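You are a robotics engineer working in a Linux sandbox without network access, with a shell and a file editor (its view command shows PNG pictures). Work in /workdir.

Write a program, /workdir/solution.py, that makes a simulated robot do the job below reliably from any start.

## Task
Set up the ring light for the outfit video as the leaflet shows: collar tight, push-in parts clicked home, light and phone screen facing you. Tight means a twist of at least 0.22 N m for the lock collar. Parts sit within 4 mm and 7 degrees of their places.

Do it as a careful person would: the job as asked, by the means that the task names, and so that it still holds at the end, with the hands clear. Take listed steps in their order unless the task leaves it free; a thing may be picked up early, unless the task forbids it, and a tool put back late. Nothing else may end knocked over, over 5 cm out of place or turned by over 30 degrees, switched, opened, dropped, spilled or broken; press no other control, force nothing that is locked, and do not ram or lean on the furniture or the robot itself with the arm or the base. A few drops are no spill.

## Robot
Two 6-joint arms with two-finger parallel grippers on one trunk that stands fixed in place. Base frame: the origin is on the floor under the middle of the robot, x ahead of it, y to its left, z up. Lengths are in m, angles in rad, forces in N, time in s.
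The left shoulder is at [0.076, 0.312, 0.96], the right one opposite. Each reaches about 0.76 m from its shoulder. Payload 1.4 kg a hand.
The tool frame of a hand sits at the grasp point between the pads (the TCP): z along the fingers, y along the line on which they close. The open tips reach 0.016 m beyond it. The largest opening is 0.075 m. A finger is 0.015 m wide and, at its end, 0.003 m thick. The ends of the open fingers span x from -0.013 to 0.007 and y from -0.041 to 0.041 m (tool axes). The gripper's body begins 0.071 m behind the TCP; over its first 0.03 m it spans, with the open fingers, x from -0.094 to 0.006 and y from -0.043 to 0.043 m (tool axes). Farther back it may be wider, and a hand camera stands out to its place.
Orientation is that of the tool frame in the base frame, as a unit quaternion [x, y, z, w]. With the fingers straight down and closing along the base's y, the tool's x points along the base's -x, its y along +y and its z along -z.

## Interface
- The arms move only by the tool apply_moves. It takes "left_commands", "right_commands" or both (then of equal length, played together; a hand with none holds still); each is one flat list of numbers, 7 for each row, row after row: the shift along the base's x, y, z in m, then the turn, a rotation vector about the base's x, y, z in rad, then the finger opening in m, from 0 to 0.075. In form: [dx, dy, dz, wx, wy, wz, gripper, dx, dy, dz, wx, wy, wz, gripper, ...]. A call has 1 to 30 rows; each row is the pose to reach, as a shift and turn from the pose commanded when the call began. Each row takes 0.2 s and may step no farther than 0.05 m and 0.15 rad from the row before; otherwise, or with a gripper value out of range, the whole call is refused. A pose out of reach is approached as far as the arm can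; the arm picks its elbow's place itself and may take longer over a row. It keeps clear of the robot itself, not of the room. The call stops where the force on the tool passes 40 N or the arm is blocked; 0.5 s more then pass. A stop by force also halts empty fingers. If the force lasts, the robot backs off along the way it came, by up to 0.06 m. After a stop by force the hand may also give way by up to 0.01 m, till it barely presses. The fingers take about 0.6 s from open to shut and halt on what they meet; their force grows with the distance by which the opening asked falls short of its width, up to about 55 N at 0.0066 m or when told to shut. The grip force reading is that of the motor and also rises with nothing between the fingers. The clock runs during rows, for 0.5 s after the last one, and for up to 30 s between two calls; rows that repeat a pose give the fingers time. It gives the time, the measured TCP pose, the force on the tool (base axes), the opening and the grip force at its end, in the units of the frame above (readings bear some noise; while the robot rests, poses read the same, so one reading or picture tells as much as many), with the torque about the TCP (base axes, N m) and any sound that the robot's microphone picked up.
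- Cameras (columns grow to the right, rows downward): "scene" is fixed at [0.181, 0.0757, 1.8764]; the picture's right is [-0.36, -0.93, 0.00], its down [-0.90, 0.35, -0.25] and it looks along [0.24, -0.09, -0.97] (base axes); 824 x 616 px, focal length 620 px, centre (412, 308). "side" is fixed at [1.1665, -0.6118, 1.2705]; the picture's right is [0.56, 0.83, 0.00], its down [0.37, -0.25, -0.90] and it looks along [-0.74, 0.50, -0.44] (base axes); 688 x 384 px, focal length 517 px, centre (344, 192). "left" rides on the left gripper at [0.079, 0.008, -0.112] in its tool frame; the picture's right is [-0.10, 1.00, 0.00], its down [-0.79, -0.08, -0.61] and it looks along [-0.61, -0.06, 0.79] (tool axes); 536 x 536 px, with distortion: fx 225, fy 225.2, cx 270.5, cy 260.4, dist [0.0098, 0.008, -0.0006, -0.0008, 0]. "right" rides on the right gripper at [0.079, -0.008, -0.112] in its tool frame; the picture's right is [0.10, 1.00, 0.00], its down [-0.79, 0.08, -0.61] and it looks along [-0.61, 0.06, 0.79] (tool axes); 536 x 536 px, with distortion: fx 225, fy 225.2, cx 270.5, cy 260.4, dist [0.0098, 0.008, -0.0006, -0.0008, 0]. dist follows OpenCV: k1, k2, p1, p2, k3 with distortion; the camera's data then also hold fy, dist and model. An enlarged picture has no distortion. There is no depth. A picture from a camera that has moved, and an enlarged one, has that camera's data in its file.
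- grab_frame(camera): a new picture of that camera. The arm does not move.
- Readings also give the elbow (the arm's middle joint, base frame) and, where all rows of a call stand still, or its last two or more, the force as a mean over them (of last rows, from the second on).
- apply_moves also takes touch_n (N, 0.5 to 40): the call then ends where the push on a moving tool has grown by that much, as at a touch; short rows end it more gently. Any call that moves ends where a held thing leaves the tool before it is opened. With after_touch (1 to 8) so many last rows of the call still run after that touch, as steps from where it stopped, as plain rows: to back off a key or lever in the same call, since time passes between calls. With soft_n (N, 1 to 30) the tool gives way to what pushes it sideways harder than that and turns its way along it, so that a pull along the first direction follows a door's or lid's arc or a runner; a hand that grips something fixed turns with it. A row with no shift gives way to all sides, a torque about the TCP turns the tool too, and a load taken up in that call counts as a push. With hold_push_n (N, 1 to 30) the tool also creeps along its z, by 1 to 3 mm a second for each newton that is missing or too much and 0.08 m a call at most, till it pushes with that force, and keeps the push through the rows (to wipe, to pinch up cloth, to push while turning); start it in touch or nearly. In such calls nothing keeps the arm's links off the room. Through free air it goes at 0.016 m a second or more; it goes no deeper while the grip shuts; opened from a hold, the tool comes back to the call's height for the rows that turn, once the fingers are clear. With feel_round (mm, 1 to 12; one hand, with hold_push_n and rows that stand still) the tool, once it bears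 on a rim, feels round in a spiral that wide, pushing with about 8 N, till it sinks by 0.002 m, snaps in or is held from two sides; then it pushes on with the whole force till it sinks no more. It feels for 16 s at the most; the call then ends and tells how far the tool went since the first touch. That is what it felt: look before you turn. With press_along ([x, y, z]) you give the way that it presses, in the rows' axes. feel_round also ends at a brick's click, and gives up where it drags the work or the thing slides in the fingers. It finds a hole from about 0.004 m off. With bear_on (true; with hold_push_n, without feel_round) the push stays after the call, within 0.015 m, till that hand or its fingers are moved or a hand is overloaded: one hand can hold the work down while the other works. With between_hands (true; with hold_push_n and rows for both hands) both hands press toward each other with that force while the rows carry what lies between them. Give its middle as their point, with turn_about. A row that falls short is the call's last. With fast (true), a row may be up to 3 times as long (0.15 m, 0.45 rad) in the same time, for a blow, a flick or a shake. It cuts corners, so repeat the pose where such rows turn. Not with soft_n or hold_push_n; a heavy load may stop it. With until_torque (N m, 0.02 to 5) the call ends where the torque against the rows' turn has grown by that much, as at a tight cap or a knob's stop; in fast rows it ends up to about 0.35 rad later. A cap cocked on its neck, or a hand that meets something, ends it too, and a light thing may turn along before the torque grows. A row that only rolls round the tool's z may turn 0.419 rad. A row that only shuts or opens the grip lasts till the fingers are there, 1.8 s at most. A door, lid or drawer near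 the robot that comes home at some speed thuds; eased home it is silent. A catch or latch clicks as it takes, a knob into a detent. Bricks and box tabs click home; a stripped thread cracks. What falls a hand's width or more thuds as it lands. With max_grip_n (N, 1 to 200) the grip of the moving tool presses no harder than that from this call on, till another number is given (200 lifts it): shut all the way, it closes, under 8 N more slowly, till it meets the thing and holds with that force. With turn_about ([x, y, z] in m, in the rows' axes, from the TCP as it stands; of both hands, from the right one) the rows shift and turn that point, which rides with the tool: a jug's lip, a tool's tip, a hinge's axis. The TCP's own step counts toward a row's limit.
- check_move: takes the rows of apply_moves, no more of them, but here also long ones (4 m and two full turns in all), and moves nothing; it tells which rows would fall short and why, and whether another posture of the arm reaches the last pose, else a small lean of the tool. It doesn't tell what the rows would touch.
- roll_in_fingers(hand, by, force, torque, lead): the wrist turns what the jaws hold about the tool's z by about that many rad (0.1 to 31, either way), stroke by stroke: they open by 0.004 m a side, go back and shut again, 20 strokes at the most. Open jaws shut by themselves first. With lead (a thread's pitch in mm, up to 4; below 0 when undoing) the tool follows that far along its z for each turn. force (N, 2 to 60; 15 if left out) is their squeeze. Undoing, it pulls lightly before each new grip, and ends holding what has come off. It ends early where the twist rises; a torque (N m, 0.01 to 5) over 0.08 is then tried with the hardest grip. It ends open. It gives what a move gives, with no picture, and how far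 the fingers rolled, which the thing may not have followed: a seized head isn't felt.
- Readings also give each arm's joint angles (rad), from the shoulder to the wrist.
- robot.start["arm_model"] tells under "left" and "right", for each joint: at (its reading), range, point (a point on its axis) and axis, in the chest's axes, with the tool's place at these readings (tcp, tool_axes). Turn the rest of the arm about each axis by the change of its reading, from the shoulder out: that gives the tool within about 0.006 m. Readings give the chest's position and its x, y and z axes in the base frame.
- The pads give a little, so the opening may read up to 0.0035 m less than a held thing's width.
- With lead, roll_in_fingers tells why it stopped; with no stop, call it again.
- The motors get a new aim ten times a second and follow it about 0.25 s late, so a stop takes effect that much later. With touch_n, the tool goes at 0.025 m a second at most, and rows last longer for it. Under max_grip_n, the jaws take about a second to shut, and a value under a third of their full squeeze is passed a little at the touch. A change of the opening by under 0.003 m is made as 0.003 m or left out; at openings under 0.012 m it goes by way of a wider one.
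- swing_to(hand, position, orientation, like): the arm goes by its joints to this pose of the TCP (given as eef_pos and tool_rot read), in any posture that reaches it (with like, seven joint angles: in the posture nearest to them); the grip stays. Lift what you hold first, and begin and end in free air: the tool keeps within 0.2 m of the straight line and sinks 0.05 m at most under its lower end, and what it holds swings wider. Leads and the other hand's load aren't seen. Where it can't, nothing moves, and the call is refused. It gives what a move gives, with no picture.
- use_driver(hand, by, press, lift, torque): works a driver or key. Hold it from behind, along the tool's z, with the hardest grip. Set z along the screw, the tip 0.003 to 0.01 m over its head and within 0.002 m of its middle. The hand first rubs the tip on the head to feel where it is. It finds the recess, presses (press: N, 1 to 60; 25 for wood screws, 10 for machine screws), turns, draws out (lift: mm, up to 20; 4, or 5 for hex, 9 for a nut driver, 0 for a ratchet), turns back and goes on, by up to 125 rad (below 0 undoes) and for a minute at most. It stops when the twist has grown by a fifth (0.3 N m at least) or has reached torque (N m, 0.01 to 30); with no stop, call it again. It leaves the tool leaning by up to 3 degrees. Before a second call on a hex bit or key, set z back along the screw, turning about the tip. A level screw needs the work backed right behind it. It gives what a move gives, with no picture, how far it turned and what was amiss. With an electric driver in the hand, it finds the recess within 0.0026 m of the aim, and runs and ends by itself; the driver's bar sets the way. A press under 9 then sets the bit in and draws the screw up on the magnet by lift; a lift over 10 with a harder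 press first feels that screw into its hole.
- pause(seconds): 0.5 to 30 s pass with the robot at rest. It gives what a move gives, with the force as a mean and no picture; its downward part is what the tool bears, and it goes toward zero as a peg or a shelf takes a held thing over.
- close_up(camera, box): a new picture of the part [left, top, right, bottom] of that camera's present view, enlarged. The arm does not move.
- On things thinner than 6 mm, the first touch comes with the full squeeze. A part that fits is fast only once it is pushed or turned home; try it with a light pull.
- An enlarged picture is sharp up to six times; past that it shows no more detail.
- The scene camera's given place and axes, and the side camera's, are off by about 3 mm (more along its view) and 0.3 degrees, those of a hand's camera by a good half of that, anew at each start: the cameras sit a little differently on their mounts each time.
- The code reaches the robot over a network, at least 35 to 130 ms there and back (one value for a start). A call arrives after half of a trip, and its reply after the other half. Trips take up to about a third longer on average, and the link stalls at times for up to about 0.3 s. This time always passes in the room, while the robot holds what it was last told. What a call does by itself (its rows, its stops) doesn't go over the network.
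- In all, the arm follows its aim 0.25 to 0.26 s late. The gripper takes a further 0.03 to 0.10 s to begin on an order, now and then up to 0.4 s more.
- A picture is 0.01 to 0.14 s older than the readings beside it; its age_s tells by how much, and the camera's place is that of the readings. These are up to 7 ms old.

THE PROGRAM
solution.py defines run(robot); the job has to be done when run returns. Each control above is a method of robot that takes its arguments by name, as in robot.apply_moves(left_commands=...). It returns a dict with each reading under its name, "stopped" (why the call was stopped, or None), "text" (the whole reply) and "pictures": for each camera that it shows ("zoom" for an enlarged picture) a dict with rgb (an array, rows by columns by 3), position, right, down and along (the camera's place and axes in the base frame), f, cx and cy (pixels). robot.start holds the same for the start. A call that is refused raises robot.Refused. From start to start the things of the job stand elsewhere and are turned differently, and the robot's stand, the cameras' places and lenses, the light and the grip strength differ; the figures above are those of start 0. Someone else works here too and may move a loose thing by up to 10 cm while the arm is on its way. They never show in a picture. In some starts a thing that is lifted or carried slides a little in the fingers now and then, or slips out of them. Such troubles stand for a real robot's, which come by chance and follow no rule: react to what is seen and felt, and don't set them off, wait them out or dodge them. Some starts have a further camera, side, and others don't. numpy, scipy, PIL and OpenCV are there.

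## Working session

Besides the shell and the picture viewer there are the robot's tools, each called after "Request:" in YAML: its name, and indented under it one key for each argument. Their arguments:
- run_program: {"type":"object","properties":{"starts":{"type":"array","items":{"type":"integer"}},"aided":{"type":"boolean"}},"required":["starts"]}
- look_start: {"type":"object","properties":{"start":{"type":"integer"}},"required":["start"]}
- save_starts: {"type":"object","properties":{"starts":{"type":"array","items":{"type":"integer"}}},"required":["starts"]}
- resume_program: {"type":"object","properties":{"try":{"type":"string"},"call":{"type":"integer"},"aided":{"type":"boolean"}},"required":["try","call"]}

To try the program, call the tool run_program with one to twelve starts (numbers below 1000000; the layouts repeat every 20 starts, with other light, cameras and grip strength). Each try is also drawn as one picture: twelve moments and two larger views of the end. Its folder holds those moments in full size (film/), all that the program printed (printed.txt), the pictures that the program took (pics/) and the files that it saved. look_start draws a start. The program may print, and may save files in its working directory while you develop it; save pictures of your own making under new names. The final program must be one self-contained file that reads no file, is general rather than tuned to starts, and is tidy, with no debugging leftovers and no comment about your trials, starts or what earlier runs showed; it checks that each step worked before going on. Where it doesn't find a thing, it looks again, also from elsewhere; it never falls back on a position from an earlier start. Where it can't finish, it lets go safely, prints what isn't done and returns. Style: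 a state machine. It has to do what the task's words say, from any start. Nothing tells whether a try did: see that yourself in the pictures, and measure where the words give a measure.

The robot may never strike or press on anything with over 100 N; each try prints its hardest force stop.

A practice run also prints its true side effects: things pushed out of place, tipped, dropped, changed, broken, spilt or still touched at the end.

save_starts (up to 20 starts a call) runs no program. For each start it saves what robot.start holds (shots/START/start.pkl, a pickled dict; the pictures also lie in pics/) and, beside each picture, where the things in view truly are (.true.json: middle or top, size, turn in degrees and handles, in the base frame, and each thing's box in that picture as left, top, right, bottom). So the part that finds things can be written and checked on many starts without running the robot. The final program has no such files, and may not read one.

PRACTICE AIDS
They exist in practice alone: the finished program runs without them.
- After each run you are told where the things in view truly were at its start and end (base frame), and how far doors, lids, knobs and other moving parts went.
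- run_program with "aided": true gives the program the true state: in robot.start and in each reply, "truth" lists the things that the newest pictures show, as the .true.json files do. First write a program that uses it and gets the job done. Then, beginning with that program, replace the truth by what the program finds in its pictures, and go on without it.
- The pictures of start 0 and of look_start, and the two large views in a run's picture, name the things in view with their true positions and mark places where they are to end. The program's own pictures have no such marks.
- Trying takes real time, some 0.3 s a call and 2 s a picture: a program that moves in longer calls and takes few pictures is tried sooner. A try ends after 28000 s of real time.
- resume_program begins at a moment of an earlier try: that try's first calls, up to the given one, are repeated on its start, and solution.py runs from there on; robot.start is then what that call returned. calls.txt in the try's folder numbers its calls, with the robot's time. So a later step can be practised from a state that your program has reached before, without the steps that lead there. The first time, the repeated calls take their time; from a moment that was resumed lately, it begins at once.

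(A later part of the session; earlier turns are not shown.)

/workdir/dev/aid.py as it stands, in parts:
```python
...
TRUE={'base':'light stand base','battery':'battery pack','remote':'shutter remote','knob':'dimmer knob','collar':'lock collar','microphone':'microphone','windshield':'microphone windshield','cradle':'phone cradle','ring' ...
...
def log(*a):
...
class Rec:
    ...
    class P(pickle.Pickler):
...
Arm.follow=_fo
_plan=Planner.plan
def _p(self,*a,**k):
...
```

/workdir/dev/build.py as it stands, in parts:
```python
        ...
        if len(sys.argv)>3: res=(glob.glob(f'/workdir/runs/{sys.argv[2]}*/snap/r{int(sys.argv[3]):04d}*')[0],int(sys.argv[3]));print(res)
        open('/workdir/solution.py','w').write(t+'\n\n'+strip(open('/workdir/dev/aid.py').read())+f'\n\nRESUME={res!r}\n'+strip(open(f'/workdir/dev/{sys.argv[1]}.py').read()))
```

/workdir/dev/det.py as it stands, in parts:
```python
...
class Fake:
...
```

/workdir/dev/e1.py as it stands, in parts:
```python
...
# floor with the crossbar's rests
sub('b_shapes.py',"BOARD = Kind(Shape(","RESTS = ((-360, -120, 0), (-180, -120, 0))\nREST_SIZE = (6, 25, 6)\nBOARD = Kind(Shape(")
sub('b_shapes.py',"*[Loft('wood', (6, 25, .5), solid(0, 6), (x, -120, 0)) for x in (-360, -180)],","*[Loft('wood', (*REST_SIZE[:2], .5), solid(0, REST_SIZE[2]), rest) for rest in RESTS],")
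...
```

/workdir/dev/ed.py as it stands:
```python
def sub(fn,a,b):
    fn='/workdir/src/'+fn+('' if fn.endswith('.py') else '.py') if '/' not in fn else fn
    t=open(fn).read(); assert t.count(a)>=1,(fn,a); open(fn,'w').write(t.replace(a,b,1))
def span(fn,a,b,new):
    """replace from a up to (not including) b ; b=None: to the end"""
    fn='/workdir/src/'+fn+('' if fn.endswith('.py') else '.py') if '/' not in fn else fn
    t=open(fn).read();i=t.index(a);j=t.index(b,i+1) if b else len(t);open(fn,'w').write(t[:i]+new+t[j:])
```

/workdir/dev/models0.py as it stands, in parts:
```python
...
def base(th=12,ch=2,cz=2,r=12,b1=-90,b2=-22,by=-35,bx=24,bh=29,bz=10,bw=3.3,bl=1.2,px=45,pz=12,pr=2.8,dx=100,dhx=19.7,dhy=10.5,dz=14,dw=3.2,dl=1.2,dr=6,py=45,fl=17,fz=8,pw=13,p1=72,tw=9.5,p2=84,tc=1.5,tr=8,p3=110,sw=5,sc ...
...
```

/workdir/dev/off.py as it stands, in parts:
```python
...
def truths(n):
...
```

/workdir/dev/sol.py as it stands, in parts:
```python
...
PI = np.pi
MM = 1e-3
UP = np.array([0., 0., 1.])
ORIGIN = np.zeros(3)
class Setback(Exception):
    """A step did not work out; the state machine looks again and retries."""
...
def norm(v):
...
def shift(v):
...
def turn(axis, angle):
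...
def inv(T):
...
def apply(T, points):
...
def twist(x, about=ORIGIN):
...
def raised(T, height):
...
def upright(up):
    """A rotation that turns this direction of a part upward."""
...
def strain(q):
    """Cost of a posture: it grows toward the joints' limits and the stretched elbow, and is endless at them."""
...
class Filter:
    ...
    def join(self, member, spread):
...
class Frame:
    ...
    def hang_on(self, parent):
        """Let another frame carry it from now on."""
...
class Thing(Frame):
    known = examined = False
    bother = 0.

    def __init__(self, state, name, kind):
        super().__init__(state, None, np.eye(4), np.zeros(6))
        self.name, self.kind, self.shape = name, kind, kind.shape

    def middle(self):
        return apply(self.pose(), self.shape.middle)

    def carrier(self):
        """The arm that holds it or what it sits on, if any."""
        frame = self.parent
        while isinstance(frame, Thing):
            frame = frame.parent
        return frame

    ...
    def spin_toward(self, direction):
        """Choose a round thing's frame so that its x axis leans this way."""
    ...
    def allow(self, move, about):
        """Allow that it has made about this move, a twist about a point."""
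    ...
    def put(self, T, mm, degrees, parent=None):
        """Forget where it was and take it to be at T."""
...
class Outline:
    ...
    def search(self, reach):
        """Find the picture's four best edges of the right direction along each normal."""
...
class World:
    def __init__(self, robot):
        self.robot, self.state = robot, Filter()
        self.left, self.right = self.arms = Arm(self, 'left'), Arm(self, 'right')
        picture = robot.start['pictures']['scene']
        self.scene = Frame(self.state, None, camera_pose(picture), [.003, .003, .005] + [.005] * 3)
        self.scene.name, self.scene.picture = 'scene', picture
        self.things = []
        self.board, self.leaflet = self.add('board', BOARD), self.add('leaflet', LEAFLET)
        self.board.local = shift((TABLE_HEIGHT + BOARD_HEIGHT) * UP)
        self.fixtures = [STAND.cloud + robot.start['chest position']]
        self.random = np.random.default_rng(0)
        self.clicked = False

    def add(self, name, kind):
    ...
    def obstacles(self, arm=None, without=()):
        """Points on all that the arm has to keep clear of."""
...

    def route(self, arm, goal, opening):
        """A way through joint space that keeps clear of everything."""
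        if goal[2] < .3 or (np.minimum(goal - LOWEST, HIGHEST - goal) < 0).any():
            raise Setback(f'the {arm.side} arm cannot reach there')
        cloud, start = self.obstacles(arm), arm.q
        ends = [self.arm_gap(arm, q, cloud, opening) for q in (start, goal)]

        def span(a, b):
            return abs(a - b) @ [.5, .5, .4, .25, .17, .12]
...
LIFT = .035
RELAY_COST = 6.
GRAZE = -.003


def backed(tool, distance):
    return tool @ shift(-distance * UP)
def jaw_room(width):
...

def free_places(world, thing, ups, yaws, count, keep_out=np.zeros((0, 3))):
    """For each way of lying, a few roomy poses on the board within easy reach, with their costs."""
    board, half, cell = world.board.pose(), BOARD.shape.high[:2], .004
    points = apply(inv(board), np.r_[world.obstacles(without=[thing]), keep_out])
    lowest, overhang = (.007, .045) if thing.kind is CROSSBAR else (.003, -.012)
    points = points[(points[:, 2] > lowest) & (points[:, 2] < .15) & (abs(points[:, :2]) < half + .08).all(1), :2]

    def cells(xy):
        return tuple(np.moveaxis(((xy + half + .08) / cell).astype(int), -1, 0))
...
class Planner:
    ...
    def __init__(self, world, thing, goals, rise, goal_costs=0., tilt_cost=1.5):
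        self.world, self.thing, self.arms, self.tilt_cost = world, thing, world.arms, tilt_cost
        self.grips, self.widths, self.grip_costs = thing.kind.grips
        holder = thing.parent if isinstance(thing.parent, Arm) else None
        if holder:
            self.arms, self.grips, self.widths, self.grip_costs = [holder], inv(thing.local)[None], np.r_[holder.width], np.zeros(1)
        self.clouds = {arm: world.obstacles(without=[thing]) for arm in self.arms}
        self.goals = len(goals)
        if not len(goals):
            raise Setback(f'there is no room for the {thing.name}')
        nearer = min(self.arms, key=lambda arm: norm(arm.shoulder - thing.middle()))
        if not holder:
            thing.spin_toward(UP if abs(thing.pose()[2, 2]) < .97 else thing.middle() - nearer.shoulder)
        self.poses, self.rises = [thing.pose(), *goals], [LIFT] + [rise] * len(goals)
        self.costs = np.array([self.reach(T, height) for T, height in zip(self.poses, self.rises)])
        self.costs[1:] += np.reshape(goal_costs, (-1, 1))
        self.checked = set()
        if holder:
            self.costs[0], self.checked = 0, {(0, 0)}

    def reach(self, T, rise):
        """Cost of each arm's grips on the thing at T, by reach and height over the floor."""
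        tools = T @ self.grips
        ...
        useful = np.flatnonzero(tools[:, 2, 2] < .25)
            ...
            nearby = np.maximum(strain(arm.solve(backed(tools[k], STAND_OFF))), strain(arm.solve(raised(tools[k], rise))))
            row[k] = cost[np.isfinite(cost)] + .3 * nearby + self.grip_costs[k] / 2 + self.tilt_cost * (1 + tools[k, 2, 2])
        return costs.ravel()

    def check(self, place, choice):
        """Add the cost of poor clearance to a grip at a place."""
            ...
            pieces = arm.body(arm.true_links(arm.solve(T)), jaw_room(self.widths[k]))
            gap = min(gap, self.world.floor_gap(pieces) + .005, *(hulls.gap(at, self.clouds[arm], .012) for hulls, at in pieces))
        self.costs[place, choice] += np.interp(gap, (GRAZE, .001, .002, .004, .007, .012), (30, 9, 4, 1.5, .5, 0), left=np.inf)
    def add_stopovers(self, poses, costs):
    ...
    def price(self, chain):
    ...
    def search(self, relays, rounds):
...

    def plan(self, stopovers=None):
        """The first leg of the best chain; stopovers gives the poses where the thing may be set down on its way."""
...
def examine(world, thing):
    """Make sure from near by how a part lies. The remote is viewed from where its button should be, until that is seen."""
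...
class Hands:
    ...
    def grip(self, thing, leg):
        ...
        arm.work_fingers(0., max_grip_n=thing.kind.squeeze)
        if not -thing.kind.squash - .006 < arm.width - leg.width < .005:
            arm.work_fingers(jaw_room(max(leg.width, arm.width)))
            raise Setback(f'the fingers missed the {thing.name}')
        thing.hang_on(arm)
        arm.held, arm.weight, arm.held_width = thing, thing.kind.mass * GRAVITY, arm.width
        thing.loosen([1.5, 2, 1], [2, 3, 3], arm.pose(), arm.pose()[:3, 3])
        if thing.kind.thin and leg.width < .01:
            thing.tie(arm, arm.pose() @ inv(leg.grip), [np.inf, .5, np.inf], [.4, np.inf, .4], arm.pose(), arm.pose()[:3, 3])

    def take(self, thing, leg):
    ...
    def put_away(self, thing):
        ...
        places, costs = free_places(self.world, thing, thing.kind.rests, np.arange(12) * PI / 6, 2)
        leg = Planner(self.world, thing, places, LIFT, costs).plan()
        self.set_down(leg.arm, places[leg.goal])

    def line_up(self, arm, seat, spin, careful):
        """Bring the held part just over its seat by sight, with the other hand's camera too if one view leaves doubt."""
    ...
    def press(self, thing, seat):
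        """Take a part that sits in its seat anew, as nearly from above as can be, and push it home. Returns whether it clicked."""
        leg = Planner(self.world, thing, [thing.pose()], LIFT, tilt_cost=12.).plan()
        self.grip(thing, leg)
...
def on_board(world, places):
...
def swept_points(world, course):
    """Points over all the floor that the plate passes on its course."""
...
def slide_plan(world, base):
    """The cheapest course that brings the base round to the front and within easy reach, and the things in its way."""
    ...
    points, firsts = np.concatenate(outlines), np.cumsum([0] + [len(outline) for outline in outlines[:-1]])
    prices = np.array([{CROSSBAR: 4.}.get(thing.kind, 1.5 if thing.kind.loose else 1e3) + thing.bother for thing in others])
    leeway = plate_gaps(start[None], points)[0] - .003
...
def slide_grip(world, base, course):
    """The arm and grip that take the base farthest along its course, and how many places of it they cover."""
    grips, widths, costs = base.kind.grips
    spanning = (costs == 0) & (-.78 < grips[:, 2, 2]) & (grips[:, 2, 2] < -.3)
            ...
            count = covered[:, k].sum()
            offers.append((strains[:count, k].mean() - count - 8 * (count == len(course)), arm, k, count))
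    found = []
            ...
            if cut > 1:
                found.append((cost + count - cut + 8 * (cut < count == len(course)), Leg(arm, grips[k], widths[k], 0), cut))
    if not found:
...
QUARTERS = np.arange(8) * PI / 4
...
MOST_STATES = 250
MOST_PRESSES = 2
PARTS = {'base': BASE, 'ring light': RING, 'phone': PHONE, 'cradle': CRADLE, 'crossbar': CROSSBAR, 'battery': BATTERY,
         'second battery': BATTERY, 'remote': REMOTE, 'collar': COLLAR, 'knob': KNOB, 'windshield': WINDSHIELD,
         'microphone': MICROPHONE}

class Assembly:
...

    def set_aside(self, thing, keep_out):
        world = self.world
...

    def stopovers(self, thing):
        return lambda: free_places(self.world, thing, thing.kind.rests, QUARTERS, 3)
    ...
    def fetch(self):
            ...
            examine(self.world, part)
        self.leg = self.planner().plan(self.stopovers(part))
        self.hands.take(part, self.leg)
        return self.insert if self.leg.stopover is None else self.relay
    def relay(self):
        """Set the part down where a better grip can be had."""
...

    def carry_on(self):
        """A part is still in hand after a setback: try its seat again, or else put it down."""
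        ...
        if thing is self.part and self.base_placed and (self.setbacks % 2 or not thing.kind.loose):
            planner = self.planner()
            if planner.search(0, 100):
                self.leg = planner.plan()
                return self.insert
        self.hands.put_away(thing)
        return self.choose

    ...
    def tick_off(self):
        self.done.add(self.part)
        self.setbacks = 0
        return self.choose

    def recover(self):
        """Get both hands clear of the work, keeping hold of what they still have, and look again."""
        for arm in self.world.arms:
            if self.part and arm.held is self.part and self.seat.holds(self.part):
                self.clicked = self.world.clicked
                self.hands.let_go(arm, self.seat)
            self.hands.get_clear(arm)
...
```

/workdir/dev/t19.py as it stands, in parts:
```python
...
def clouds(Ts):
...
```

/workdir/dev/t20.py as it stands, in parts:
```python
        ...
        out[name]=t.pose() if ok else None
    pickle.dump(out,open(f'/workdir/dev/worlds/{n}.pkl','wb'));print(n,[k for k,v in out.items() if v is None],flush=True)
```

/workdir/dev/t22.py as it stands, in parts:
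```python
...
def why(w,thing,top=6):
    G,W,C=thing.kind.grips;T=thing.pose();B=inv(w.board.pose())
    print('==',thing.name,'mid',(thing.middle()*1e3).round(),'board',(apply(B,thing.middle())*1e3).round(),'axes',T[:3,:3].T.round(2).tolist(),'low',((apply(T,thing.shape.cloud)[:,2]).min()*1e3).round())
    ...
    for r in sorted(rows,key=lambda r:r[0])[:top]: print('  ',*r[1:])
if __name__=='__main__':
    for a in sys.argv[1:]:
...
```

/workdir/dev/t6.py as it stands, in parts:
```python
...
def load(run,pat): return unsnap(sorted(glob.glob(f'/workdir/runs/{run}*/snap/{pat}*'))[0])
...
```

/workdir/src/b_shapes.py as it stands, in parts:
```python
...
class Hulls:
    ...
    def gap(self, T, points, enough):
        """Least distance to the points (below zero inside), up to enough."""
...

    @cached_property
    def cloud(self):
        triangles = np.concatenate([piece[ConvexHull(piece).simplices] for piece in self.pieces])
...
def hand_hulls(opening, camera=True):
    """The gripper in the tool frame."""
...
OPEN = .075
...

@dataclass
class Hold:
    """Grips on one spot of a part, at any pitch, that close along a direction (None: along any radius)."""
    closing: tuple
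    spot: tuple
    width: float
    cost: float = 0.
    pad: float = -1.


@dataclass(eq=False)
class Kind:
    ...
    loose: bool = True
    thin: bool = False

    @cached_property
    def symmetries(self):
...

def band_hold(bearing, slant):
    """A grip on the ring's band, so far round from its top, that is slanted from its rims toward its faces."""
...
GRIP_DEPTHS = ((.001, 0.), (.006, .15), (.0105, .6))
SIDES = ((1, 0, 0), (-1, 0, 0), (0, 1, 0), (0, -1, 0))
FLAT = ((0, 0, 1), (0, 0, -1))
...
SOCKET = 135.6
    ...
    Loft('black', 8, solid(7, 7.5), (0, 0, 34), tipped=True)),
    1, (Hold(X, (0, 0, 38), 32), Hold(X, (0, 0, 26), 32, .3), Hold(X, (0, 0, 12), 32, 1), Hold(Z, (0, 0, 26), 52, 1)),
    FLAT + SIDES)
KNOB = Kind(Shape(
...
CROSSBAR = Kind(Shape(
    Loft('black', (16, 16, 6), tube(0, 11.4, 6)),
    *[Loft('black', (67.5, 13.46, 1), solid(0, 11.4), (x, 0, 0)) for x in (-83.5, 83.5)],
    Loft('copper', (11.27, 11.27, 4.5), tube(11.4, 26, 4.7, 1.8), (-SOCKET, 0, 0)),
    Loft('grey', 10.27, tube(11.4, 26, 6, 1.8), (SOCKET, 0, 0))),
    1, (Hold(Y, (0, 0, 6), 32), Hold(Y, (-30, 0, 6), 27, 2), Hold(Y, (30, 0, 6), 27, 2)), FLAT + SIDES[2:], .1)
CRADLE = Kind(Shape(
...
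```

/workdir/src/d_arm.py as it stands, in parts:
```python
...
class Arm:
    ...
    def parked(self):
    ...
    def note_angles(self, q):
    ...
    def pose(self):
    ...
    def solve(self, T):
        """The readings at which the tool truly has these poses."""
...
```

```bash
cd /workdir/dev; cp -r ../src /tmp/src_before_rough; cat > /tmp/e.py <<'EOF'
from ed import *
sub('b_shapes','''    """Grips on one spot of a part, at any pitch, that close along a direction (None: along any radius)."""''',
'''    """Grips on one spot of a part, at any pitch, that close along a direction (None: along any radius).

    Rough ones will do to move the part about, but not to seat it.
    """''')
sub('b_shapes',"    pad: float = -1.\n","    pad: float = -1.\n    rough: bool = False\n")
sub('b_shapes',"    thin: bool = False\n","    thin: bool = False\n    buttons: tuple = ()\n")
span('b_shapes','    @cached_property\n    def grips(self):','def band_hold','''    def lying(self, T):
        """Its way of resting that is nearest to T."""
        return max(self.rests, key=lambda up: T[2, :3] @ up)

    @cached_property
    def grips(self):
        """Tool poses in the part's frame that the part itself leaves free, with their widths, costs and roughness."""
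        found, buttons = [], np.reshape(self.buttons, (-1, 3)) * MM
        pitches = turn(1, np.radians(np.arange(0, 360, 10)))
        for hold in self.holds:
            width = hold.width * MM
            hand = hand_hulls(min(width + .014, OPEN))
            needed = min(.004, (OPEN - width) / 2 - .001)
            ways = [hold.closing, np.negative(hold.closing)] if hold.closing else turn(2, np.arange(24) * PI / 12)[:, :3, 0]
            for way, pitch, (depth, cost) in itertools.product(ways, pitches, GRIP_DEPTHS):
                T = shift(np.array(hold.spot) * MM) @ inv(upright(way)) @ turn(0, PI / 2) @ pitch
                T = T @ shift([-hold.pad * MM, 0, -depth])
                if hand.gap(T, self.shape.cloud, .005) > needed and hand_hulls(width).gap(T, buttons, .02) > .012:
                    found.append((T, width, hold.cost + cost, hold.rough))
        return tuple(map(np.array, zip(*found)))


''')
sub('b_shapes','''Hold(X, (0, 0, 12), 32, 1), Hold(Z, (0, 0, 26), 52, 1)),
    FLAT + SIDES)''','''Hold(X, (0, 0, 12), 32, 1), Hold(Z, (0, 0, 26), 52, 1),
        Hold(Y, (0, 0, 10), 14, 2, rough=True)), FLAT + SIDES, buttons=((0, -7, 34),))''')
sub('b_shapes','''    1, (Hold(Y, (0, 0, 6), 32), Hold(Y, (-30, 0, 6), 27, 2), Hold(Y, (30, 0, 6), 27, 2)), FLAT + SIDES[2:], .1)''',
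'''    1, (Hold(Y, (0, 0, 6), 32), Hold(Y, (0, 0, 9), 32, 1.5), *[Hold(Y, (x, 0, 8.5), 27, 3) for x in (-30, 30)],
        Hold(X, (-SOCKET, 0, 22), 22.5, 5, rough=True), Hold(X, (SOCKET, 0, 22), 20.5, 6, rough=True)), FLAT + SIDES[2:], .1)''')
sub('i_slide',"grips, widths, costs = base.kind.grips","grips, widths, costs, _ = base.kind.grips")
sub('i_slide',"Leg(arm, grips[k], widths[k], 0)","Leg(arm, grips[k], widths[k])")
sub('i_slide',"offers.append((strains[:count, k].mean() - count - 8 * (count == len(course)), arm, k, count))",
 "cost = strains[:count, k].mean() + world.snag_costs(tools[0, k]) - count - 8 * (count == len(course))\n            offers.append((cost, arm, k, count))")
sub('e_scene',"        self.clicked = False\n","        self.clicked, self.snags = False, []\n")
sub('e_scene',"    def route(self, arm, goal, opening):",'''    def snag_costs(self, tools):
        """The cost of tool poses that are much like those at which a step has gone wrong."""
        return sum(5 * np.exp(((tools[..., :3, :3] * T[:3, :3]).sum((-1, -2)) - 3) / .15) * (norm(tools[..., :3, 3] - T[:3, 3]) < .1)
                   for T in self.snags)

    def route(self, arm, goal, opening):''')

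sub('f_plan',"GRAZE = -.003\n","GRAZE = -.003\nSKEWS = np.radians([-32, -16, 16, 32])\nNO_POINTS = np.zeros((0, 3))\n")
sub('f_plan',"keep_out=np.zeros((0, 3))","keep_out=NO_POINTS")
span('f_plan','@dataclass\nclass Leg:','    def reach(self',"""def skewed_grips(thing, grips, arms):
    \"\"\"Grips within reach that are turned about the vertical, so that the pads' edges take the thing, with widths and skews.\"\"\"
    T = thing.pose()
    tools = (T @ grips)[abs((T @ grips)[:, 2, 1]) < .3]
    pads, cloud = shift(tools[:, :3, 3] + .008 * tools[:, :3, 2]), apply(T, thing.shape.cloud)
    for skew in SKEWS:
        turned = pads @ turn(2, skew) @ inv(pads) @ tools
        for tool in turned[np.any([np.isfinite(strain(arm.solve(turned))) for arm in arms], 0) & (turned[:, 2, 2] < -.3)]:
            x, y, z = apply(inv(tool), cloud).T
            between = y[(z < .0165) & (x < .006) & (x > z - .0245)]
            if len(between) > 6 and .01 < np.ptp(between) < OPEN - .01:
                tool = tool @ shift([0, (between.min() + between.max()) / 2, 0])
                if hand_hulls(jaw_room(np.ptp(between))).gap(tool, cloud, .005) > .0035:
                    yield inv(T) @ tool, np.ptp(between), skew


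@dataclass
class Leg:
    \"\"\"One pick and place: the arm, its tool's pose in the thing's frame, and which goal or stopover the thing goes to.\"\"\"
    arm: Arm
    grip: np.ndarray
    width: float
    skew: float = 0.
    goal: int = 0
    stopover: np.ndarray = None


class Planner:
    \"\"\"Finds the cheapest chain of grips that takes a thing to one of the goal poses; clearances are checked lazily.\"\"\"

    def __init__(self, world, thing, goals, rise, goal_costs=0., tilt_cost=1.5, rough=False, without=None):
        self.world, self.thing, self.tilt_cost, self.goals, self.chain = world, thing, tilt_cost, len(goals), []
        if not len(goals):
            raise Setback(f'there is no room for the {thing.name}')
        held = isinstance(thing.parent, Arm)
        self.arms = [thing.parent] if held else world.arms
        offers = [(inv(thing.local), thing.parent.width, 0., 0.)] if held else self.offers(rough)
        self.grips, self.widths, self.grip_costs, self.skews = map(np.array, zip(*offers))
        self.cloud = world.obstacles(without=[thing, without])
        self.poses, self.rises = [thing.pose(), *goals], [LIFT] + [rise] * len(goals)
        self.costs = np.array([self.reach(T, height) for T, height in zip(self.poses, self.rises)])
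        self.costs[1:] += np.reshape(goal_costs, (-1, 1))
        self.checked = set()
        if held:
            self.costs[0], self.checked = 0, {(0, 0)}

    def offers(self, rough):
        \"\"\"The grips to choose from, each with its width, cost and skew.\"\"\"
        thing = self.thing
        nearer = min(self.arms, key=lambda arm: norm(arm.shoulder - thing.middle()))
        thing.spin_toward(UP if abs(thing.pose()[2, 2]) < .97 else thing.middle() - nearer.shoulder)
        found = [(grip, width, cost, 0.) for grip, width, cost, is_rough in zip(*thing.kind.grips) if rough or not is_rough]
        if rough and thing.shape.radius < .1:
            found += [(grip, width, 2 + 12 * abs(skew), skew) for grip, width, skew in skewed_grips(thing, thing.kind.grips[0], self.arms)]
        return found

""")
sub('f_plan',"self.clouds[arm]","self.cloud")
sub('f_plan',"""            row[k] = cost[np.isfinite(cost)] + .3 * nearby + self.grip_costs[k] / 2 + self.tilt_cost * (1 + tools[k, 2, 2])
""","""            row[k] = cost[np.isfinite(cost)] + .3 * nearby + self.grip_costs[k] / 2 + self.tilt_cost * (1 + tools[k, 2, 2])
            row[k] += self.world.snag_costs(tools[k])
""")
span('f_plan','    def plan(self',None,'''    def solve(self, stopovers=None):
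        """Find the best chain and return the cost of its first pick; stopovers gives the poses where it may be broken."""
        self.chain = self.search(0, 1500)
        if stopovers and self.price(self.chain) > RELAY_COST + 6:
            poses, costs = stopovers()
            if len(poses):
                for choice in np.flatnonzero(np.isfinite(self.costs[0])):
                    self.check(0, choice)
                self.add_stopovers(poses, costs)
                self.chain = min(self.chain, self.search(2, 400), key=self.price)
        return self.costs[self.chain[0][:2]] if self.chain else np.inf

    def leg(self):
        """The first leg of the best chain."""
        if not self.chain and not np.isfinite(self.solve()):
            raise Setback(f'no grip reaches the {self.thing.name}')
        _, choice, place = self.chain[0]
        arm, k = self.arms[choice // len(self.grips)], choice % len(self.grips)
        return Leg(arm, self.grips[k], self.widths[k], self.skews[k], place - 1, self.poses[place] if len(self.chain) > 1 else None)
''')
sub('h_work',"if not -thing.kind.squash - .006 < arm.width - leg.width < .005:","if not -thing.kind.squash - .006 - .04 * abs(leg.skew) < arm.width - leg.width < .005:")
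sub('h_work',"""        thing.hang_on(arm)
""","""        thing.hang_on(arm)
        if leg.skew:
            swing = np.r_[ORIGIN, UP * leg.skew / 2]
            thing.put(twist(swing, arm.pose()[:3, 3]) @ thing.pose(), 2, 1, arm)
            thing.allow(swing, arm.pose()[:3, 3])
""")
sub('h_work',"places, LIFT, costs).plan()","places, LIFT, costs).leg()")
sub('h_work',"tilt_cost=12.).plan()","tilt_cost=12.).leg()")

sub('k_job',"MOST_PRESSES = 2\n","MOST_PRESSES = 2\nMOST_MOVES = 4\nAWKWARD = 9.\n")
span('k_job','    def set_aside(self','    def stopovers(self','''    def set_aside(self, thing, keep_out=NO_POINTS, worth=np.inf):
        """Move a loose thing to a roomy place, or first a neighbour that hinders this. Returns whether one was moved.

        Nothing is moved if the pick costs more than it is worth.
        """
        world, hands = self.world, self.hands
        thing.moves += 1
        examine(world, thing)
        places, costs = free_places(world, thing, [thing.kind.lying(thing.pose())], np.arange(24) * PI / 12, 2, keep_out)
        planner = Planner(world, thing, places, LIFT, costs, rough=True)
        cost = planner.solve(self.stopovers(thing))
        for other in world.things if min(cost, worth) > AWKWARD else []:
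            if other.kind.loose and other is not self.base and not other.parent and other.moves < thing.moves and thing.near(other):
                freed = Planner(world, thing, places, LIFT, costs, rough=True, without=other)
                if freed.solve() + RELAY_COST < min(cost, worth):
                    return self.set_aside(other, apply(thing.pose() @ freed.leg().grip, hand_hulls(OPEN).cloud))
        if cost > worth:
            return False
        leg = planner.leg()
        hands.take(thing, leg)
        if leg.skew:
            hands.put_away(thing)
        else:
            hands.set_down(leg.arm, places[leg.goal] if leg.stopover is None else leg.stopover)
        return True

''')
sub('k_job',"""        self.leg = self.planner().plan(self.stopovers(part))
""","""        planner = self.planner()
        cost = planner.solve(self.stopovers(part))
        if cost > AWKWARD and part.kind.loose and part.moves < MOST_MOVES and self.set_aside(part, worth=cost - 4):
            return self.choose
        self.leg = planner.leg()
""")
sub('k_job',"""            if planner.search(0, 100):
                self.leg = planner.plan()
""","""            if np.isfinite(planner.solve()):
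                self.leg = planner.leg()
""")
sub('k_job',"        self.setbacks = 0\n        return self.choose","        self.setbacks, self.world.snags = 0, []\n        return self.choose")
sub('k_job',"""        for arm in self.world.arms:
            if self.part and arm.held is""","""        for arm in self.world.arms:
            if not arm.parked():
                self.world.snags.append(arm.pose())
            if self.part and arm.held is""")
sub('c_world',"    bother = 0.\n","    moves = 0\n")
sub('c_world',"    def carrier(self):","""    def near(self, other):
        return norm(self.middle() - other.middle()) < .16 + other.shape.radius

    def carrier(self):""")
sub('i_slide',"+ thing.bother for","+ 3 * thing.moves for")
span('/workdir/dev/aid.py','_plan=Planner.plan','KINDS=','''def chain_text(P):
    s=''
    for a,c,b in P.chain:
        k=c%len(P.grips);tl=[np.degrees(np.arccos(np.clip(-(P.poses[i]@P.grips[k])[2,2],-1,1))) for i in (a,b)]
        s+='%s%.0f>%.0f%s,'%(P.arms[c//len(P.grips)].side[0],*tl,'~%.0f'%np.degrees(P.skews[k]) if P.skews[k] else '')
    return '%.0f/%.0f:%s'%(P.costs[P.chain[0][:2]],P.price(P.chain),s[:-1]) if P.chain else 'none'
_solve=Planner.solve
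def _p(self,*a,**k):
    t=time.process_time();r=_solve(self,*a,**k)
    log('PLAN',self.thing.name,chain_text(self),'w',self.widths[self.chain[0][1]%len(self.grips)] if self.chain else '','cpu%.1f'%(time.process_time()-t));return r
Planner.solve=_p
''')
EOF
./py /tmp/e.py; python build.py
cat > t21.py <<'EOF'
"""offline plan of the whole job from detected worlds (real state machine, hands mocked)"""
from top import *
from det import Fake
import aid,sol,sys
OUT=[]
aid.log=sol.log=lambda *a:OUT.append(f'{a[1][:4]} {a[2]}') if a[0]=='PLAN' else None
sol.examine=lambda *a:None
def world(n):
    r=Fake(n);A=Assembly(r);w=A.world;d=pickle.load(open(f'/workdir/dev/worlds/{n}.pkl','rb'))
    for a in w.arms: a.note_angles(a.home.copy())
    w.board.put(d['board'],1,.1);w.leaflet.put(d['leaflet'],1,1);w.fixtures.append(d['clutter']);used=[]
    for name,t in A.parts.items():
        T=d[name]
        if T is None:
            o=[o for o in r.truth+truths(n%20) if o['name']==TRUE[name.split()[-1]] and all(norm(np.subtract(o['centre'],u))>.02 for u in used)][0];used.append(o['centre'])
            T=shift(o['centre'])@turn(2,np.radians(o['yaw']))@turn(0,PI/2*(o['tilt']>50))@shift(-t.shape.middle)
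        o=[o for o in r.truth if o['name']==TRUE[name.split()[-1]]];o=min(o,key=lambda o:norm(o['centre']-apply(T,t.shape.middle))) if o else None
        if o and t.kind.loose and o['tilt']<3: T=shift(o['centre'])@turn(2,np.radians(o['yaw']))@shift(-t.shape.middle)
        if n==27 and name=='remote': T=shift(o['centre'])@turn(1,np.radians(54))@turn(2,PI)@shift(-t.shape.middle)
        t.put(T,1,1)
    H=A.hands
    def take(thing,leg): H.thing,H.leg=thing,leg
    def set_down(arm,T): H.thing.put(T,1,1);OUT.append('v')
    def put_away(thing):
        arm=H.leg.arm;thing.parent,thing.local=arm,inv(H.leg.grip);arm.width=H.leg.width;Hands.put_away(H,thing);arm.width=OPEN
    H.take,H.set_down,H.put_away=take,set_down,put_away
    return A,w
def fetch(A):
    for _ in range(8):
        s=A.fetch()
        if s==A.insert: return True
        if s==A.relay: A.relay()
    raise Setback('loops')
def job(n):
    A,w=world(n);base=A.base;OUT[:]=[str(n)];t0=time.process_time()
    try:
        for it in range(8):
            course,block=slide_plan(w,base)
            if not block: break
            try: A.set_aside(block[0],swept_points(w,course))
            except Setback as e: OUT.append(f'[{e}]')
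        while len(course)>1:
            leg,cut=slide_grip(w,base,course);OUT.append(f'SLIDE {leg.arm.side[0]}{cut}');course=course[cut-1:];base.put(on_board(w,course[0]),1,1)
    except Setback as e: OUT.append(f'[{e}]')
    for part,seat in A.seats.items():
        k=len(OUT)
        try:
            fetch(A)
            if len(OUT)==k+1 and float(OUT[-1].split('/')[1].split(':')[0])<7: OUT.pop()
        except Setback as e: OUT.append(f'[{e}]')
        part.put(seat.pose(),1,1,seat.host);A.done.add(part)
    print(' '.join(OUT),'cpu%.0f'%(time.process_time()-t0),flush=True)
if __name__=='__main__':
    for n in sys.argv[1:]: job(int(n))
EOF
(./py t21.py $(seq 20 29) > /tmp/a.txt 2>&1 &) ; time ./py t21.py $(seq 30 39) > /tmp/b.txt 2>&1; sleep 25; cat /tmp/a.txt /tmp/b.txt
```

```text
20 seco 0/2:r0>0 v remo 0/1:r0>0 v SLIDE r15 micr 12/13:r23>75 micr 7/16:r43>40~-16 micr 0/7:r28>40 v micr 2/4:l10>80 cpu15
21 SLIDE r26 remo 24/32:r48>40,r0>0 remo 19/47:r48>50~-16 remo 0/1:r28>43 v remo 1/1:r10>10 cros 5/7:r22>10 micr 5/7:r11>80 cpu9
22 cros 1/17:r13>10 v SLIDE r35 SLIDE r12 cros 12/16:r10>10 cros 12/19:r10>10 micr 23/58:r30>31,r10>80 micr 7/24:r44>49~32 micr 0/13:r28>49 v micr 2/4:r10>80 cpu11
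23 cros 2/5:l7>0 v SLIDE r23 cros 2/21:l0>0,r10>10 v cros 7/8:r10>10 cpu8
24 cros 1/5:l0>0 v SLIDE r11 micr 4/7:r21>70 cpu9
25 cros 4/6:l0>0 v seco 0/1:r0>0 v remo 0/1:r20>20 v micr 1/4:r0>0 v SLIDE r12 remo 0/7:r0>0,r10>10 v remo 0/1:r10>10 micr 6/8:r50>40 cpu9
26 knob 1/2:r0>0 v SLIDE r11 cros 7/10:r20>20 micr 20/21:r33>80 micr 13/35:r30>30 micr 13/35:r30>30 v micr 3/6:r20>70 cpu14
27 batt 0/2:r0>0 v knob 1/3:r0>0 v SLIDE l35 remo none remo none remo none remo none [no grip reaches the remote] wind none wind 5/10:r40>40~32 wind 0/1:r28>40 v wind 1/2:r50>40 phon 4/8:l40>40 cpu11
28 batt 0/2:r10>10 v SLIDE r16 remo 1/9:r40>40,r0>0 v remo 0/0:r0>0 cros 4/7:r50>50 micr 6/21:r29>30,l10>80 v micr 2/4:l10>80 cpu9
29 batt 0/2:r0>0 v coll 2/5:r20>20 v SLIDE l36 wind 6/8:r33>80 cpu9
30 cros 2/5:l0>0 v knob 1/2:r0>0 v SLIDE r12 remo 0/7:r20>20,r10>10 v remo 1/1:r10>10 cros 2/15:l0>0,l40>40 v cros 3/5:l40>40 cpu18
31 SLIDE r25 seco 1/11:r38>50,r0>0 v seco 0/2:r0>0 cros none cros 4/8:l0>0 v cros 11/14:l20>20 cros 4/7:l0>0 v cros 4/6:l20>20 cpu9
32 seco 0/1:r0>0 v knob 1/2:r5>5 v SLIDE r23 micr 9/12:r16>85 micr 9/17:r16>16 cpu15
33 coll 1/3:r0>0 v SLIDE l31 cpu10
34 SLIDE r26 remo 0/7:r0>0,r0>0 v remo 0/1:r0>0 phon 4/8:l20>20 cpu6
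35 SLIDE r7 remo 0/8:r30>30,r0>0 v remo 0/1:r0>0 cpu8
36 batt 1/3:r10>10 v SLIDE r31 cros 29/32:l40>40 cros 3/7:l0>0 v cros 18/20:l30>30 cros 3/7:l0>0 v cros 18/20:l30>30 cros 3/7:l0>0 v cros 18/20:l30>30 cros 3/7:l0>0 v cros 18/20:l30>30 cpu13
37 batt 0/1:r0>0 v SLIDE l26 coll 19/21:r51>75 coll 17/41:r55>29~-32,l56>35 coll none micr 22/24:r32>80 micr 13/25:r53>50~-32 micr 0/9:r28>50 v micr 3/6:r20>70 phon 4/8:l40>40 cpu8
38 cros 4/7:l0>0 v wind 0/1:r2>0 v micr 1/4:r1>0 v SLIDE r11 remo 4/12:r60>60,r0>0 v remo 0/0:r0>0 knob 1/14:r3>0,r50>40 v knob 3/6:r50>40 cpu8
39 wind 1/2:r21>20 v SLIDE r34 seco none seco 4/8:r40>40~16 seco 0/1:r28>40 v seco 1/2:r20>20 cros 6/9:r10>10 micr 5/8:r16>85 phon 4/8:l41>40 cpu8
real	1m48.841s
user	1m47.715s
sys	0m0.192s
```

```bash
cd /workdir/dev; cat > /tmp/e.py <<'EOF'
from ed import *
span('f_plan','    def __init__(self, world, thing, goals','    def reach(self','''    def __init__(self, world, thing, goals, rise=LIFT, goal_costs=0., seating=False, tilt_cost=1.5, without=None):
        self.world, self.thing, self.tilt_cost, self.goals, self.chain = world, thing, tilt_cost, len(goals), []
        if not len(goals):
            raise Setback(f'there is no room for the {thing.name}')
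        held = isinstance(thing.parent, Arm)
        self.arms = [thing.parent] if held else world.arms
        offers = [(inv(thing.local), thing.parent.width, 0., False, 0.)] if held else self.offers()
        self.grips, self.widths, self.grip_costs, rough, self.skews = map(np.array, zip(*offers))
        self.cloud = world.obstacles(without=[thing, without])
        self.poses, self.rises = [thing.pose(), *goals], [LIFT] + [rise] * len(goals)
        self.costs = np.array([self.reach(T, height) for T, height in zip(self.poses, self.rises)])
        self.costs[1:] += np.reshape(goal_costs, (-1, 1)) + np.tile(np.where(rough & seating, np.inf, 0), len(self.arms))
        self.checked = set()
        if held:
            self.costs[0], self.checked = 0, {(0, 0)}

    def offers(self):
        """The grips to choose from, each with its width, cost, roughness and skew."""
        thing = self.thing
        nearer = min(self.arms, key=lambda arm: norm(arm.shoulder - thing.middle()))
        thing.spin_toward(UP if abs(thing.pose()[2, 2]) < .97 else thing.middle() - nearer.shoulder)
        found = [(*offer, 0.) for offer in zip(*thing.kind.grips)]
        if thing.kind.loose and thing.shape.radius < .1 and not thing.parent:
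            found += [(grip, width, 2 + 12 * abs(skew), True, skew) for grip, width, skew in skewed_grips(thing, self.arms)]
        return found

''')
sub('f_plan',"def skewed_grips(thing, grips, arms):","def skewed_grips(thing, arms):")
sub('f_plan',"""    tools = (T @ grips)[abs((T @ grips)[:, 2, 1]) < .3]
""","""    tools = T @ thing.kind.grips[0]
    tools = tools[abs(tools[:, 2, 1]) < .3]
""")
sub('h_work',"[thing.pose()], LIFT, tilt_cost=12.)","[thing.pose()], seating=True, tilt_cost=12.)")
span('k_job','    def set_aside(self','    def carry_on(self','''    def plan_leg(self, thing, goals, *terms):
        """The next leg of a thing's way to one of the goals, or None if a neighbour that hindered it was moved instead."""
        world = self.world

        def stopovers():
            return free_places(world, thing, thing.kind.rests, QUARTERS, 3)

        planner = Planner(world, thing, goals, *terms)
        cost = planner.solve(stopovers)
        for other in self.parts.values() if cost > AWKWARD else []:
            if other.kind.loose and other not in (thing, self.base) and not other.parent and other.moves < 2 and thing.near(other):
                freed = Planner(world, thing, goals, *terms, without=other)
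                if freed.solve(stopovers) + RELAY_COST < cost:
                    return self.set_aside(other, apply(thing.pose() @ freed.leg().grip, hand_hulls(OPEN).cloud))
        return planner.leg()

    def set_aside(self, thing, keep_out):
        world = self.world
        thing.moves += 1
        examine(world, thing)
        places, costs = free_places(world, thing, [thing.kind.lying(thing.pose())], np.arange(24) * PI / 12, 2, keep_out)
        leg = self.plan_leg(thing, places, LIFT, costs)
        if leg:
            self.hands.relay(thing, leg, places[leg.goal] if leg.stopover is None else leg.stopover)

    def seating(self):
        """The goals and terms for planning the present part's way into its seat."""
        return self.seat.pose() @ self.part.kind.symmetries, self.seat.depth + .03, 0., True

    def fetch(self):
        """Take the part up: for its seat, or to set it down where a better grip can be had."""
        part = self.part
        if part.kind.loose:
            examine(self.world, part)
        leg = self.plan_leg(part, *self.seating())
        if leg and leg.stopover is None:
            self.hands.take(part, leg)
            self.leg = leg
            return self.insert
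        if leg:
            self.hands.relay(part, leg, leg.stopover)
        return self.choose

''')
sub('k_job',"            planner = self.planner()\n","            planner = Planner(self.world, thing, *self.seating())\n")
sub('k_job',"MOST_MOVES = 4\n","")
sub('h_work',"    def line_up(self",'''    def relay(self, thing, leg, T):
        """Move a thing to T; from a skewed grip, in which it may have swung round, to wherever it can then be put."""
        self.take(thing, leg)
        if leg.skew:
            self.put_away(thing)
        else:
            self.set_down(leg.arm, T)

    def line_up(self''')
sub('/workdir/dev/t21.py',"        if s==A.relay: A.relay()\n","")
sub('/workdir/dev/t22.py',"G,W,C=thing.kind.grips;","G,W,C,_,_=map(np.array,zip(*Planner(w,thing,[thing.pose()]).offers()));")
EOF
./py /tmp/e.py; python build.py; ./py t22.py 27:remote 37:collar 21:remote; ./py t21.py 36 31 22
```

```text
27
== remote mid [ 742. -155.  747.] board [157. 193.  18.] axes [[-0.59, 0.0, 0.81], [-0.0, -1.0, 0.0], [0.81, 0.0, 0.59]] low 720.0
left reach 0 with approach 0
right reach 11 with approach 10
   right 943 w20 c5.4 st0.0/0.0 tilt56 {'floor': -5.5, 'board': 3.8}
   right 939 w14 c2.6 st0.1/0.1 tilt56 {'floor': -5.5, 'board': 7.7}
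   right 945 w27 c8.7 st0.5/0.3 tilt56 {'floor': -5.4, 'board': 1.4}
   right 941 w20 c5.4 st1.6/1.4 tilt56 {'floor': -5.5, 'board': 3.8}
37
== collar mid [ 717. -269.  736.] board [214. 168.   7.] axes [[-0.91, 0.01, 0.42], [-0.01, -1.0, 0.0], [0.42, -0.0, 0.91]] low 722.0
left reach 0 with approach 0
right reach 616 with approach 583
   right 5738 w40 c8.7 st6.9/8.2 tilt45 {'floor': 2.5, 'board': 5.5, 'microphone': 3.0}
   right 5447 w39 c8.7 st0.5/0.4 tilt55 {'floor': 0.6, 'board': 4.8, 'microphone': 0.5}
   right 5728 w39 c8.7 st0.0/0.0 tilt51 {'floor': 0.1, 'board': -0.5, 'microphone': 0.0}
   right 1919 w38 c0.6 st0.1/0.1 tilt51 {'floor': 1.0, 'board': 1.9, 'microphone': -0.7}
21
== remote mid [ 724. -359.  728.] board [244. 224.  -1.] axes [[0.52, -0.86, -0.0], [0.03, 0.01, 1.0], [-0.86, -0.52, 0.03]] low 721.0
left reach 0 with approach 0
right reach 119 with approach 119
   right 975 w37 c5.4 st0.2/0.2 tilt48 {'floor': -0.3}
   right 984 w39 c5.4 st1.0/0.9 tilt48 {'floor': -0.7}
   right 1009 w59 c8.7 st0.8/0.7 tilt50 {'floor': -1.6, 'base': -1.2}
   right 203 w32 c0.6 st6.0/5.4 tilt48 {'floor': -0.3}
36 batt 1/3:r10>10 v SLIDE r31 cros 3/19:l0>0,l10>10 v cros 3/4:l10>10 cpu15
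31 SLIDE r25 seco 1/11:r38>50,r0>0 v seco 0/2:r0>0 cros 6/23:r0>0,r10>10 v cros 6/7:r10>10 cpu8
22 cros 1/17:r13>10 v SLIDE r35 SLIDE r12 cros 12/16:r10>10 cros 12/16:r10>10 cros 12/16:r10>10 cros 12/16:r10>10 micr 7/34:r44>49~32,r10>80 micr 0/13:r28>49 v micr 2/4:r10>80 cpu12
```

```bash
cd /workdir/dev; cat > /tmp/e.py <<'EOF'
from ed import *
sub('b_shapes',"        pitches = turn(1, np.radians(np.arange(0, 360, 10)))\n","        pitches = np.radians(np.arange(0, 360, 5 if self.loose and not self.round else 10))\n")
sub('b_shapes',"""            for way, pitch, (depth, cost) in itertools.product(ways, pitches, GRIP_DEPTHS):
                T = shift(np.array(hold.spot) * MM) @ inv(upright(way)) @ turn(0, PI / 2) @ pitch
                T = T @ shift([-hold.pad * MM, 0, -depth])
""","""            for (n, way), pitch, (depth, cost) in itertools.product(enumerate(ways), pitches, GRIP_DEPTHS):
                T = shift(np.array(hold.spot) * MM) @ inv(upright(way)) @ turn(0, PI / 2)
                T = T @ turn(1, pitch + self.round * (n % 3) * PI / 54) @ shift([-hold.pad * MM, 0, -depth])
""")
span('f_plan','def skewed_grips(','@dataclass\nclass Leg:',"""def makeshift_grips(thing, arms):
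    \"\"\"Grips within reach that sit higher on the thing, or are skewed about the vertical so that the pads' edges take it.\"\"\"
    T, (grips, widths, costs, _) = thing.pose(), thing.kind.grips
    tools, cloud = T @ grips, apply(T, thing.shape.cloud)
    pads = shift(tools[:, :3, 3] + .008 * tools[:, :3, 2])
    for skew, lift in list(itertools.product(SKEWS, (0, .004)))[1:]:
        turned = raised(pads @ turn(2, skew) @ inv(pads) @ tools, lift)
        reached = np.any([np.isfinite(strain(arm.solve(turned))) for arm in arms], 0)
        for k in np.flatnonzero(reached & (abs(tools[:, 2, 1]) < .3) & (tools[:, 2, 2] < -.3)):
            x, y, z = apply(inv(turned[k]), cloud).T
            between = y[(z < .015) & (x < .005) & (x > z - .023)]
            if len(between) > 6 and widths[k] - .001 < np.ptp(between) < OPEN - .01:
                tool = turned[k] @ shift([0, (between.min() + between.max()) / 2, 0])
                if hand_hulls(jaw_room(np.ptp(between))).gap(tool, cloud, .005) > .0035:
                    yield inv(T) @ tool, np.ptp(between), costs[k] + 2 + 12 * abs(skew) + 300 * lift, True, skew


""")
sub('f_plan',"SKEWS = np.radians([-32, -16, 16, 32])","SKEWS = np.radians([0, -16, 16, -32, 32])")
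sub('f_plan',"seating=False, tilt_cost=1.5, without=None):","seating=False, tilt_cost=1.5, makeshift=False, without=None):")
sub('f_plan',"else self.offers()","else self.offers(makeshift)")
sub('f_plan',"def offers(self):","def offers(self, makeshift):")
span('f_plan',"        found = [(*offer, 0.) for offer","    def reach(self","""        found = [(*offer, 0.) for offer in zip(*thing.kind.grips)]
        return found + list(makeshift_grips(thing, self.arms)) if makeshift else found

""")
sub('f_plan','''"""Find the best chain and return the cost of its first pick; stopovers gives the poses where it may be broken."""''',
 '''"""Find the best chain and return its price; stopovers gives the poses where the thing may be set down on its way."""''')
sub('f_plan',"        return self.costs[self.chain[0][:2]] if self.chain else np.inf\n","""        return self.price(self.chain)

    def awkward(self):
        \"\"\"Whether the chain's first pick is a poor one.\"\"\"
        return not self.chain or self.costs[self.chain[0][:2]] > AWKWARD
""")
sub('f_plan',"RELAY_COST = 6.\n","RELAY_COST = 6.\nAWKWARD = 8.\n")
sub('k_job',"AWKWARD = 9.\n","")
span('k_job','    def plan_leg(self','    def set_aside(self','''    def plan_leg(self, thing, goals, *terms):
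        """The next leg of a thing's way to one of the goals, or None if a neighbour that hindered it was moved instead."""
        world, plans = self.world, []
        tries = [{}] + [{'makeshift': True}] * (thing.kind.loose and thing.kind is not CROSSBAR)
        tries += [{**tries[-1], 'without': other} for other in self.parts.values()
                  if other.kind.loose and other not in (thing, self.base) and not other.parent and other.moves < 2 and thing.near(other)]
        for options in tries:
            planner = Planner(world, thing, goals, *terms, **options)
            price = planner.solve(lambda: free_places(world, thing, thing.kind.rests, QUARTERS, 3))
            plans.append((price + (RELAY_COST + 3) * ('without' in options), planner, options.get('without')))
            if not planner.awkward():
                break
        _, planner, neighbour = min(plans, key=lambda plan: plan[0])
        if neighbour:
            return self.set_aside(neighbour, apply(thing.pose() @ planner.leg().grip, hand_hulls(OPEN).cloud))
        return planner.leg()

''')
sub('/workdir/dev/t22.py',".offers()",".offers(True)")
EOF
./py /tmp/e.py; python build.py
(./py t21.py $(seq 20 29) > /tmp/a.txt 2>&1 &) ; time ./py t21.py $(seq 30 39) > /tmp/b.txt 2>&1; sleep 25; cat /tmp/a.txt /tmp/b.txt
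```

```text
20 seco 0/2:r0>0 v remo 0/1:r5>5 v SLIDE r15 micr 13/14:r26>72 micr 13/14:r26>72 cpu14
21 SLIDE r26 remo 24/32:r48>40,r5>5 remo 6/17:r48>42~-16,r5>5 remo 0/1:r28>43 v remo 1/1:r15>15 cros 5/7:r22>10 micr 5/7:r11>80 cpu8
22 cros 1/17:r13>10 v SLIDE r35 SLIDE r12 cros 12/16:r10>10 cros 12/16:r10>10 cros 12/16:r10>10 cros 12/16:r10>10 micr 22/56:r30>31,r10>80 micr 7/24:r44>49~32,r10>80 micr 0/2:r28>49 v micr 2/4:r10>80 cpu15
23 cros 2/5:l7>0 v SLIDE r23 cros 2/21:l0>0,r10>10 v cros 7/8:r10>10 cpu10
24 cros 1/5:l0>0 v SLIDE r11 micr 4/7:r21>70 cpu11
25 cros 4/6:l0>0 v seco 0/1:r0>0 v remo 0/1:r20>20 v micr 1/4:r0>0 v SLIDE r12 remo 0/7:r0>0,r10>10 v remo 0/1:r10>10 micr 6/8:r50>40 cpu10
26 knob 1/2:r0>0 v SLIDE r11 cros 5/9:r15>15 micr 17/20:r32>83 micr 17/20:r32>83 micr 17/20:r32>83 cpu11
27 batt 0/2:r0>0 v knob 1/3:r0>0 v SLIDE l35 remo none remo none remo none remo none [no grip reaches the remote] wind none wind 5/18:r41>41~16,r50>40 wind 0/1:r28>41 v wind 1/2:r50>40 phon 4/8:l40>40 cpu12
28 batt 0/2:r5>5 v SLIDE r16 remo 1/9:r35>35,r5>5 v remo 0/0:r5>5 knob 3/8:r7>7 cros 4/7:r50>50 micr 6/21:r29>30,l10>80 v micr 2/4:l10>80 cpu12
29 batt 0/2:r0>0 v coll 2/5:r20>20 v SLIDE l36 wind 4/7:r31>87 cpu9
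30 cros 2/5:l0>0 v knob 2/3:r3>3 v SLIDE r12 remo 0/7:r20>20,r10>10 v remo 1/1:r10>10 cros 2/15:l5>5,l35>35 v cros 3/4:l35>35 cpu18
31 SLIDE r25 seco 1/11:r38>50,r0>0 v seco 0/2:r0>0 cros 5/22:r5>5,r5>5 v cros 5/6:r5>5 cpu9
32 seco 0/1:r0>0 v knob 1/2:r2>2 v SLIDE r23 micr 11/13:r19>78 micr 11/13:r19>78 cpu14
33 coll 1/3:r2>2 v SLIDE l31 cpu10
34 SLIDE r26 remo 0/7:r5>5,r5>5 v remo 0/1:r5>5 phon 4/8:l20>20 cpu7
35 SLIDE r7 remo 0/8:r30>30,r5>5 v remo 0/1:r5>5 cpu8
36 batt 1/3:r10>10 v SLIDE r31 cros 3/19:l5>5,l10>10 v cros 3/4:l10>10 cpu9
37 batt 0/1:r0>0 v SLIDE l26 coll 19/21:r54>78 coll 19/21:r54>78 coll 3/5:r48>72 micr 16/40:r30>30 micr 11/18:r53>50~-32 micr 11/18:r53>50~-32 micr 0/2:r28>50 v coll 3/5:r48>72 phon 4/8:l40>40 cpu10
38 cros 4/7:l0>0 v wind 0/1:r2>0 v micr 1/4:r1>0 v SLIDE r11 remo 4/12:r60>60,r0>0 v remo 0/0:r0>0 knob 1/14:r3>0,r50>40 v knob 3/6:r50>40 cpu10
39 wind 1/2:r21>20 v SLIDE r34 seco none seco 4/16:r45>45~-16,r20>20 seco 0/1:r28>45 v seco 1/2:r15>15 cros 6/8:r5>5 micr 5/9:r15>88 phon 4/8:l41>40 cpu11
real	1m51.378s
user	1m50.576s
sys	0m0.233s
```

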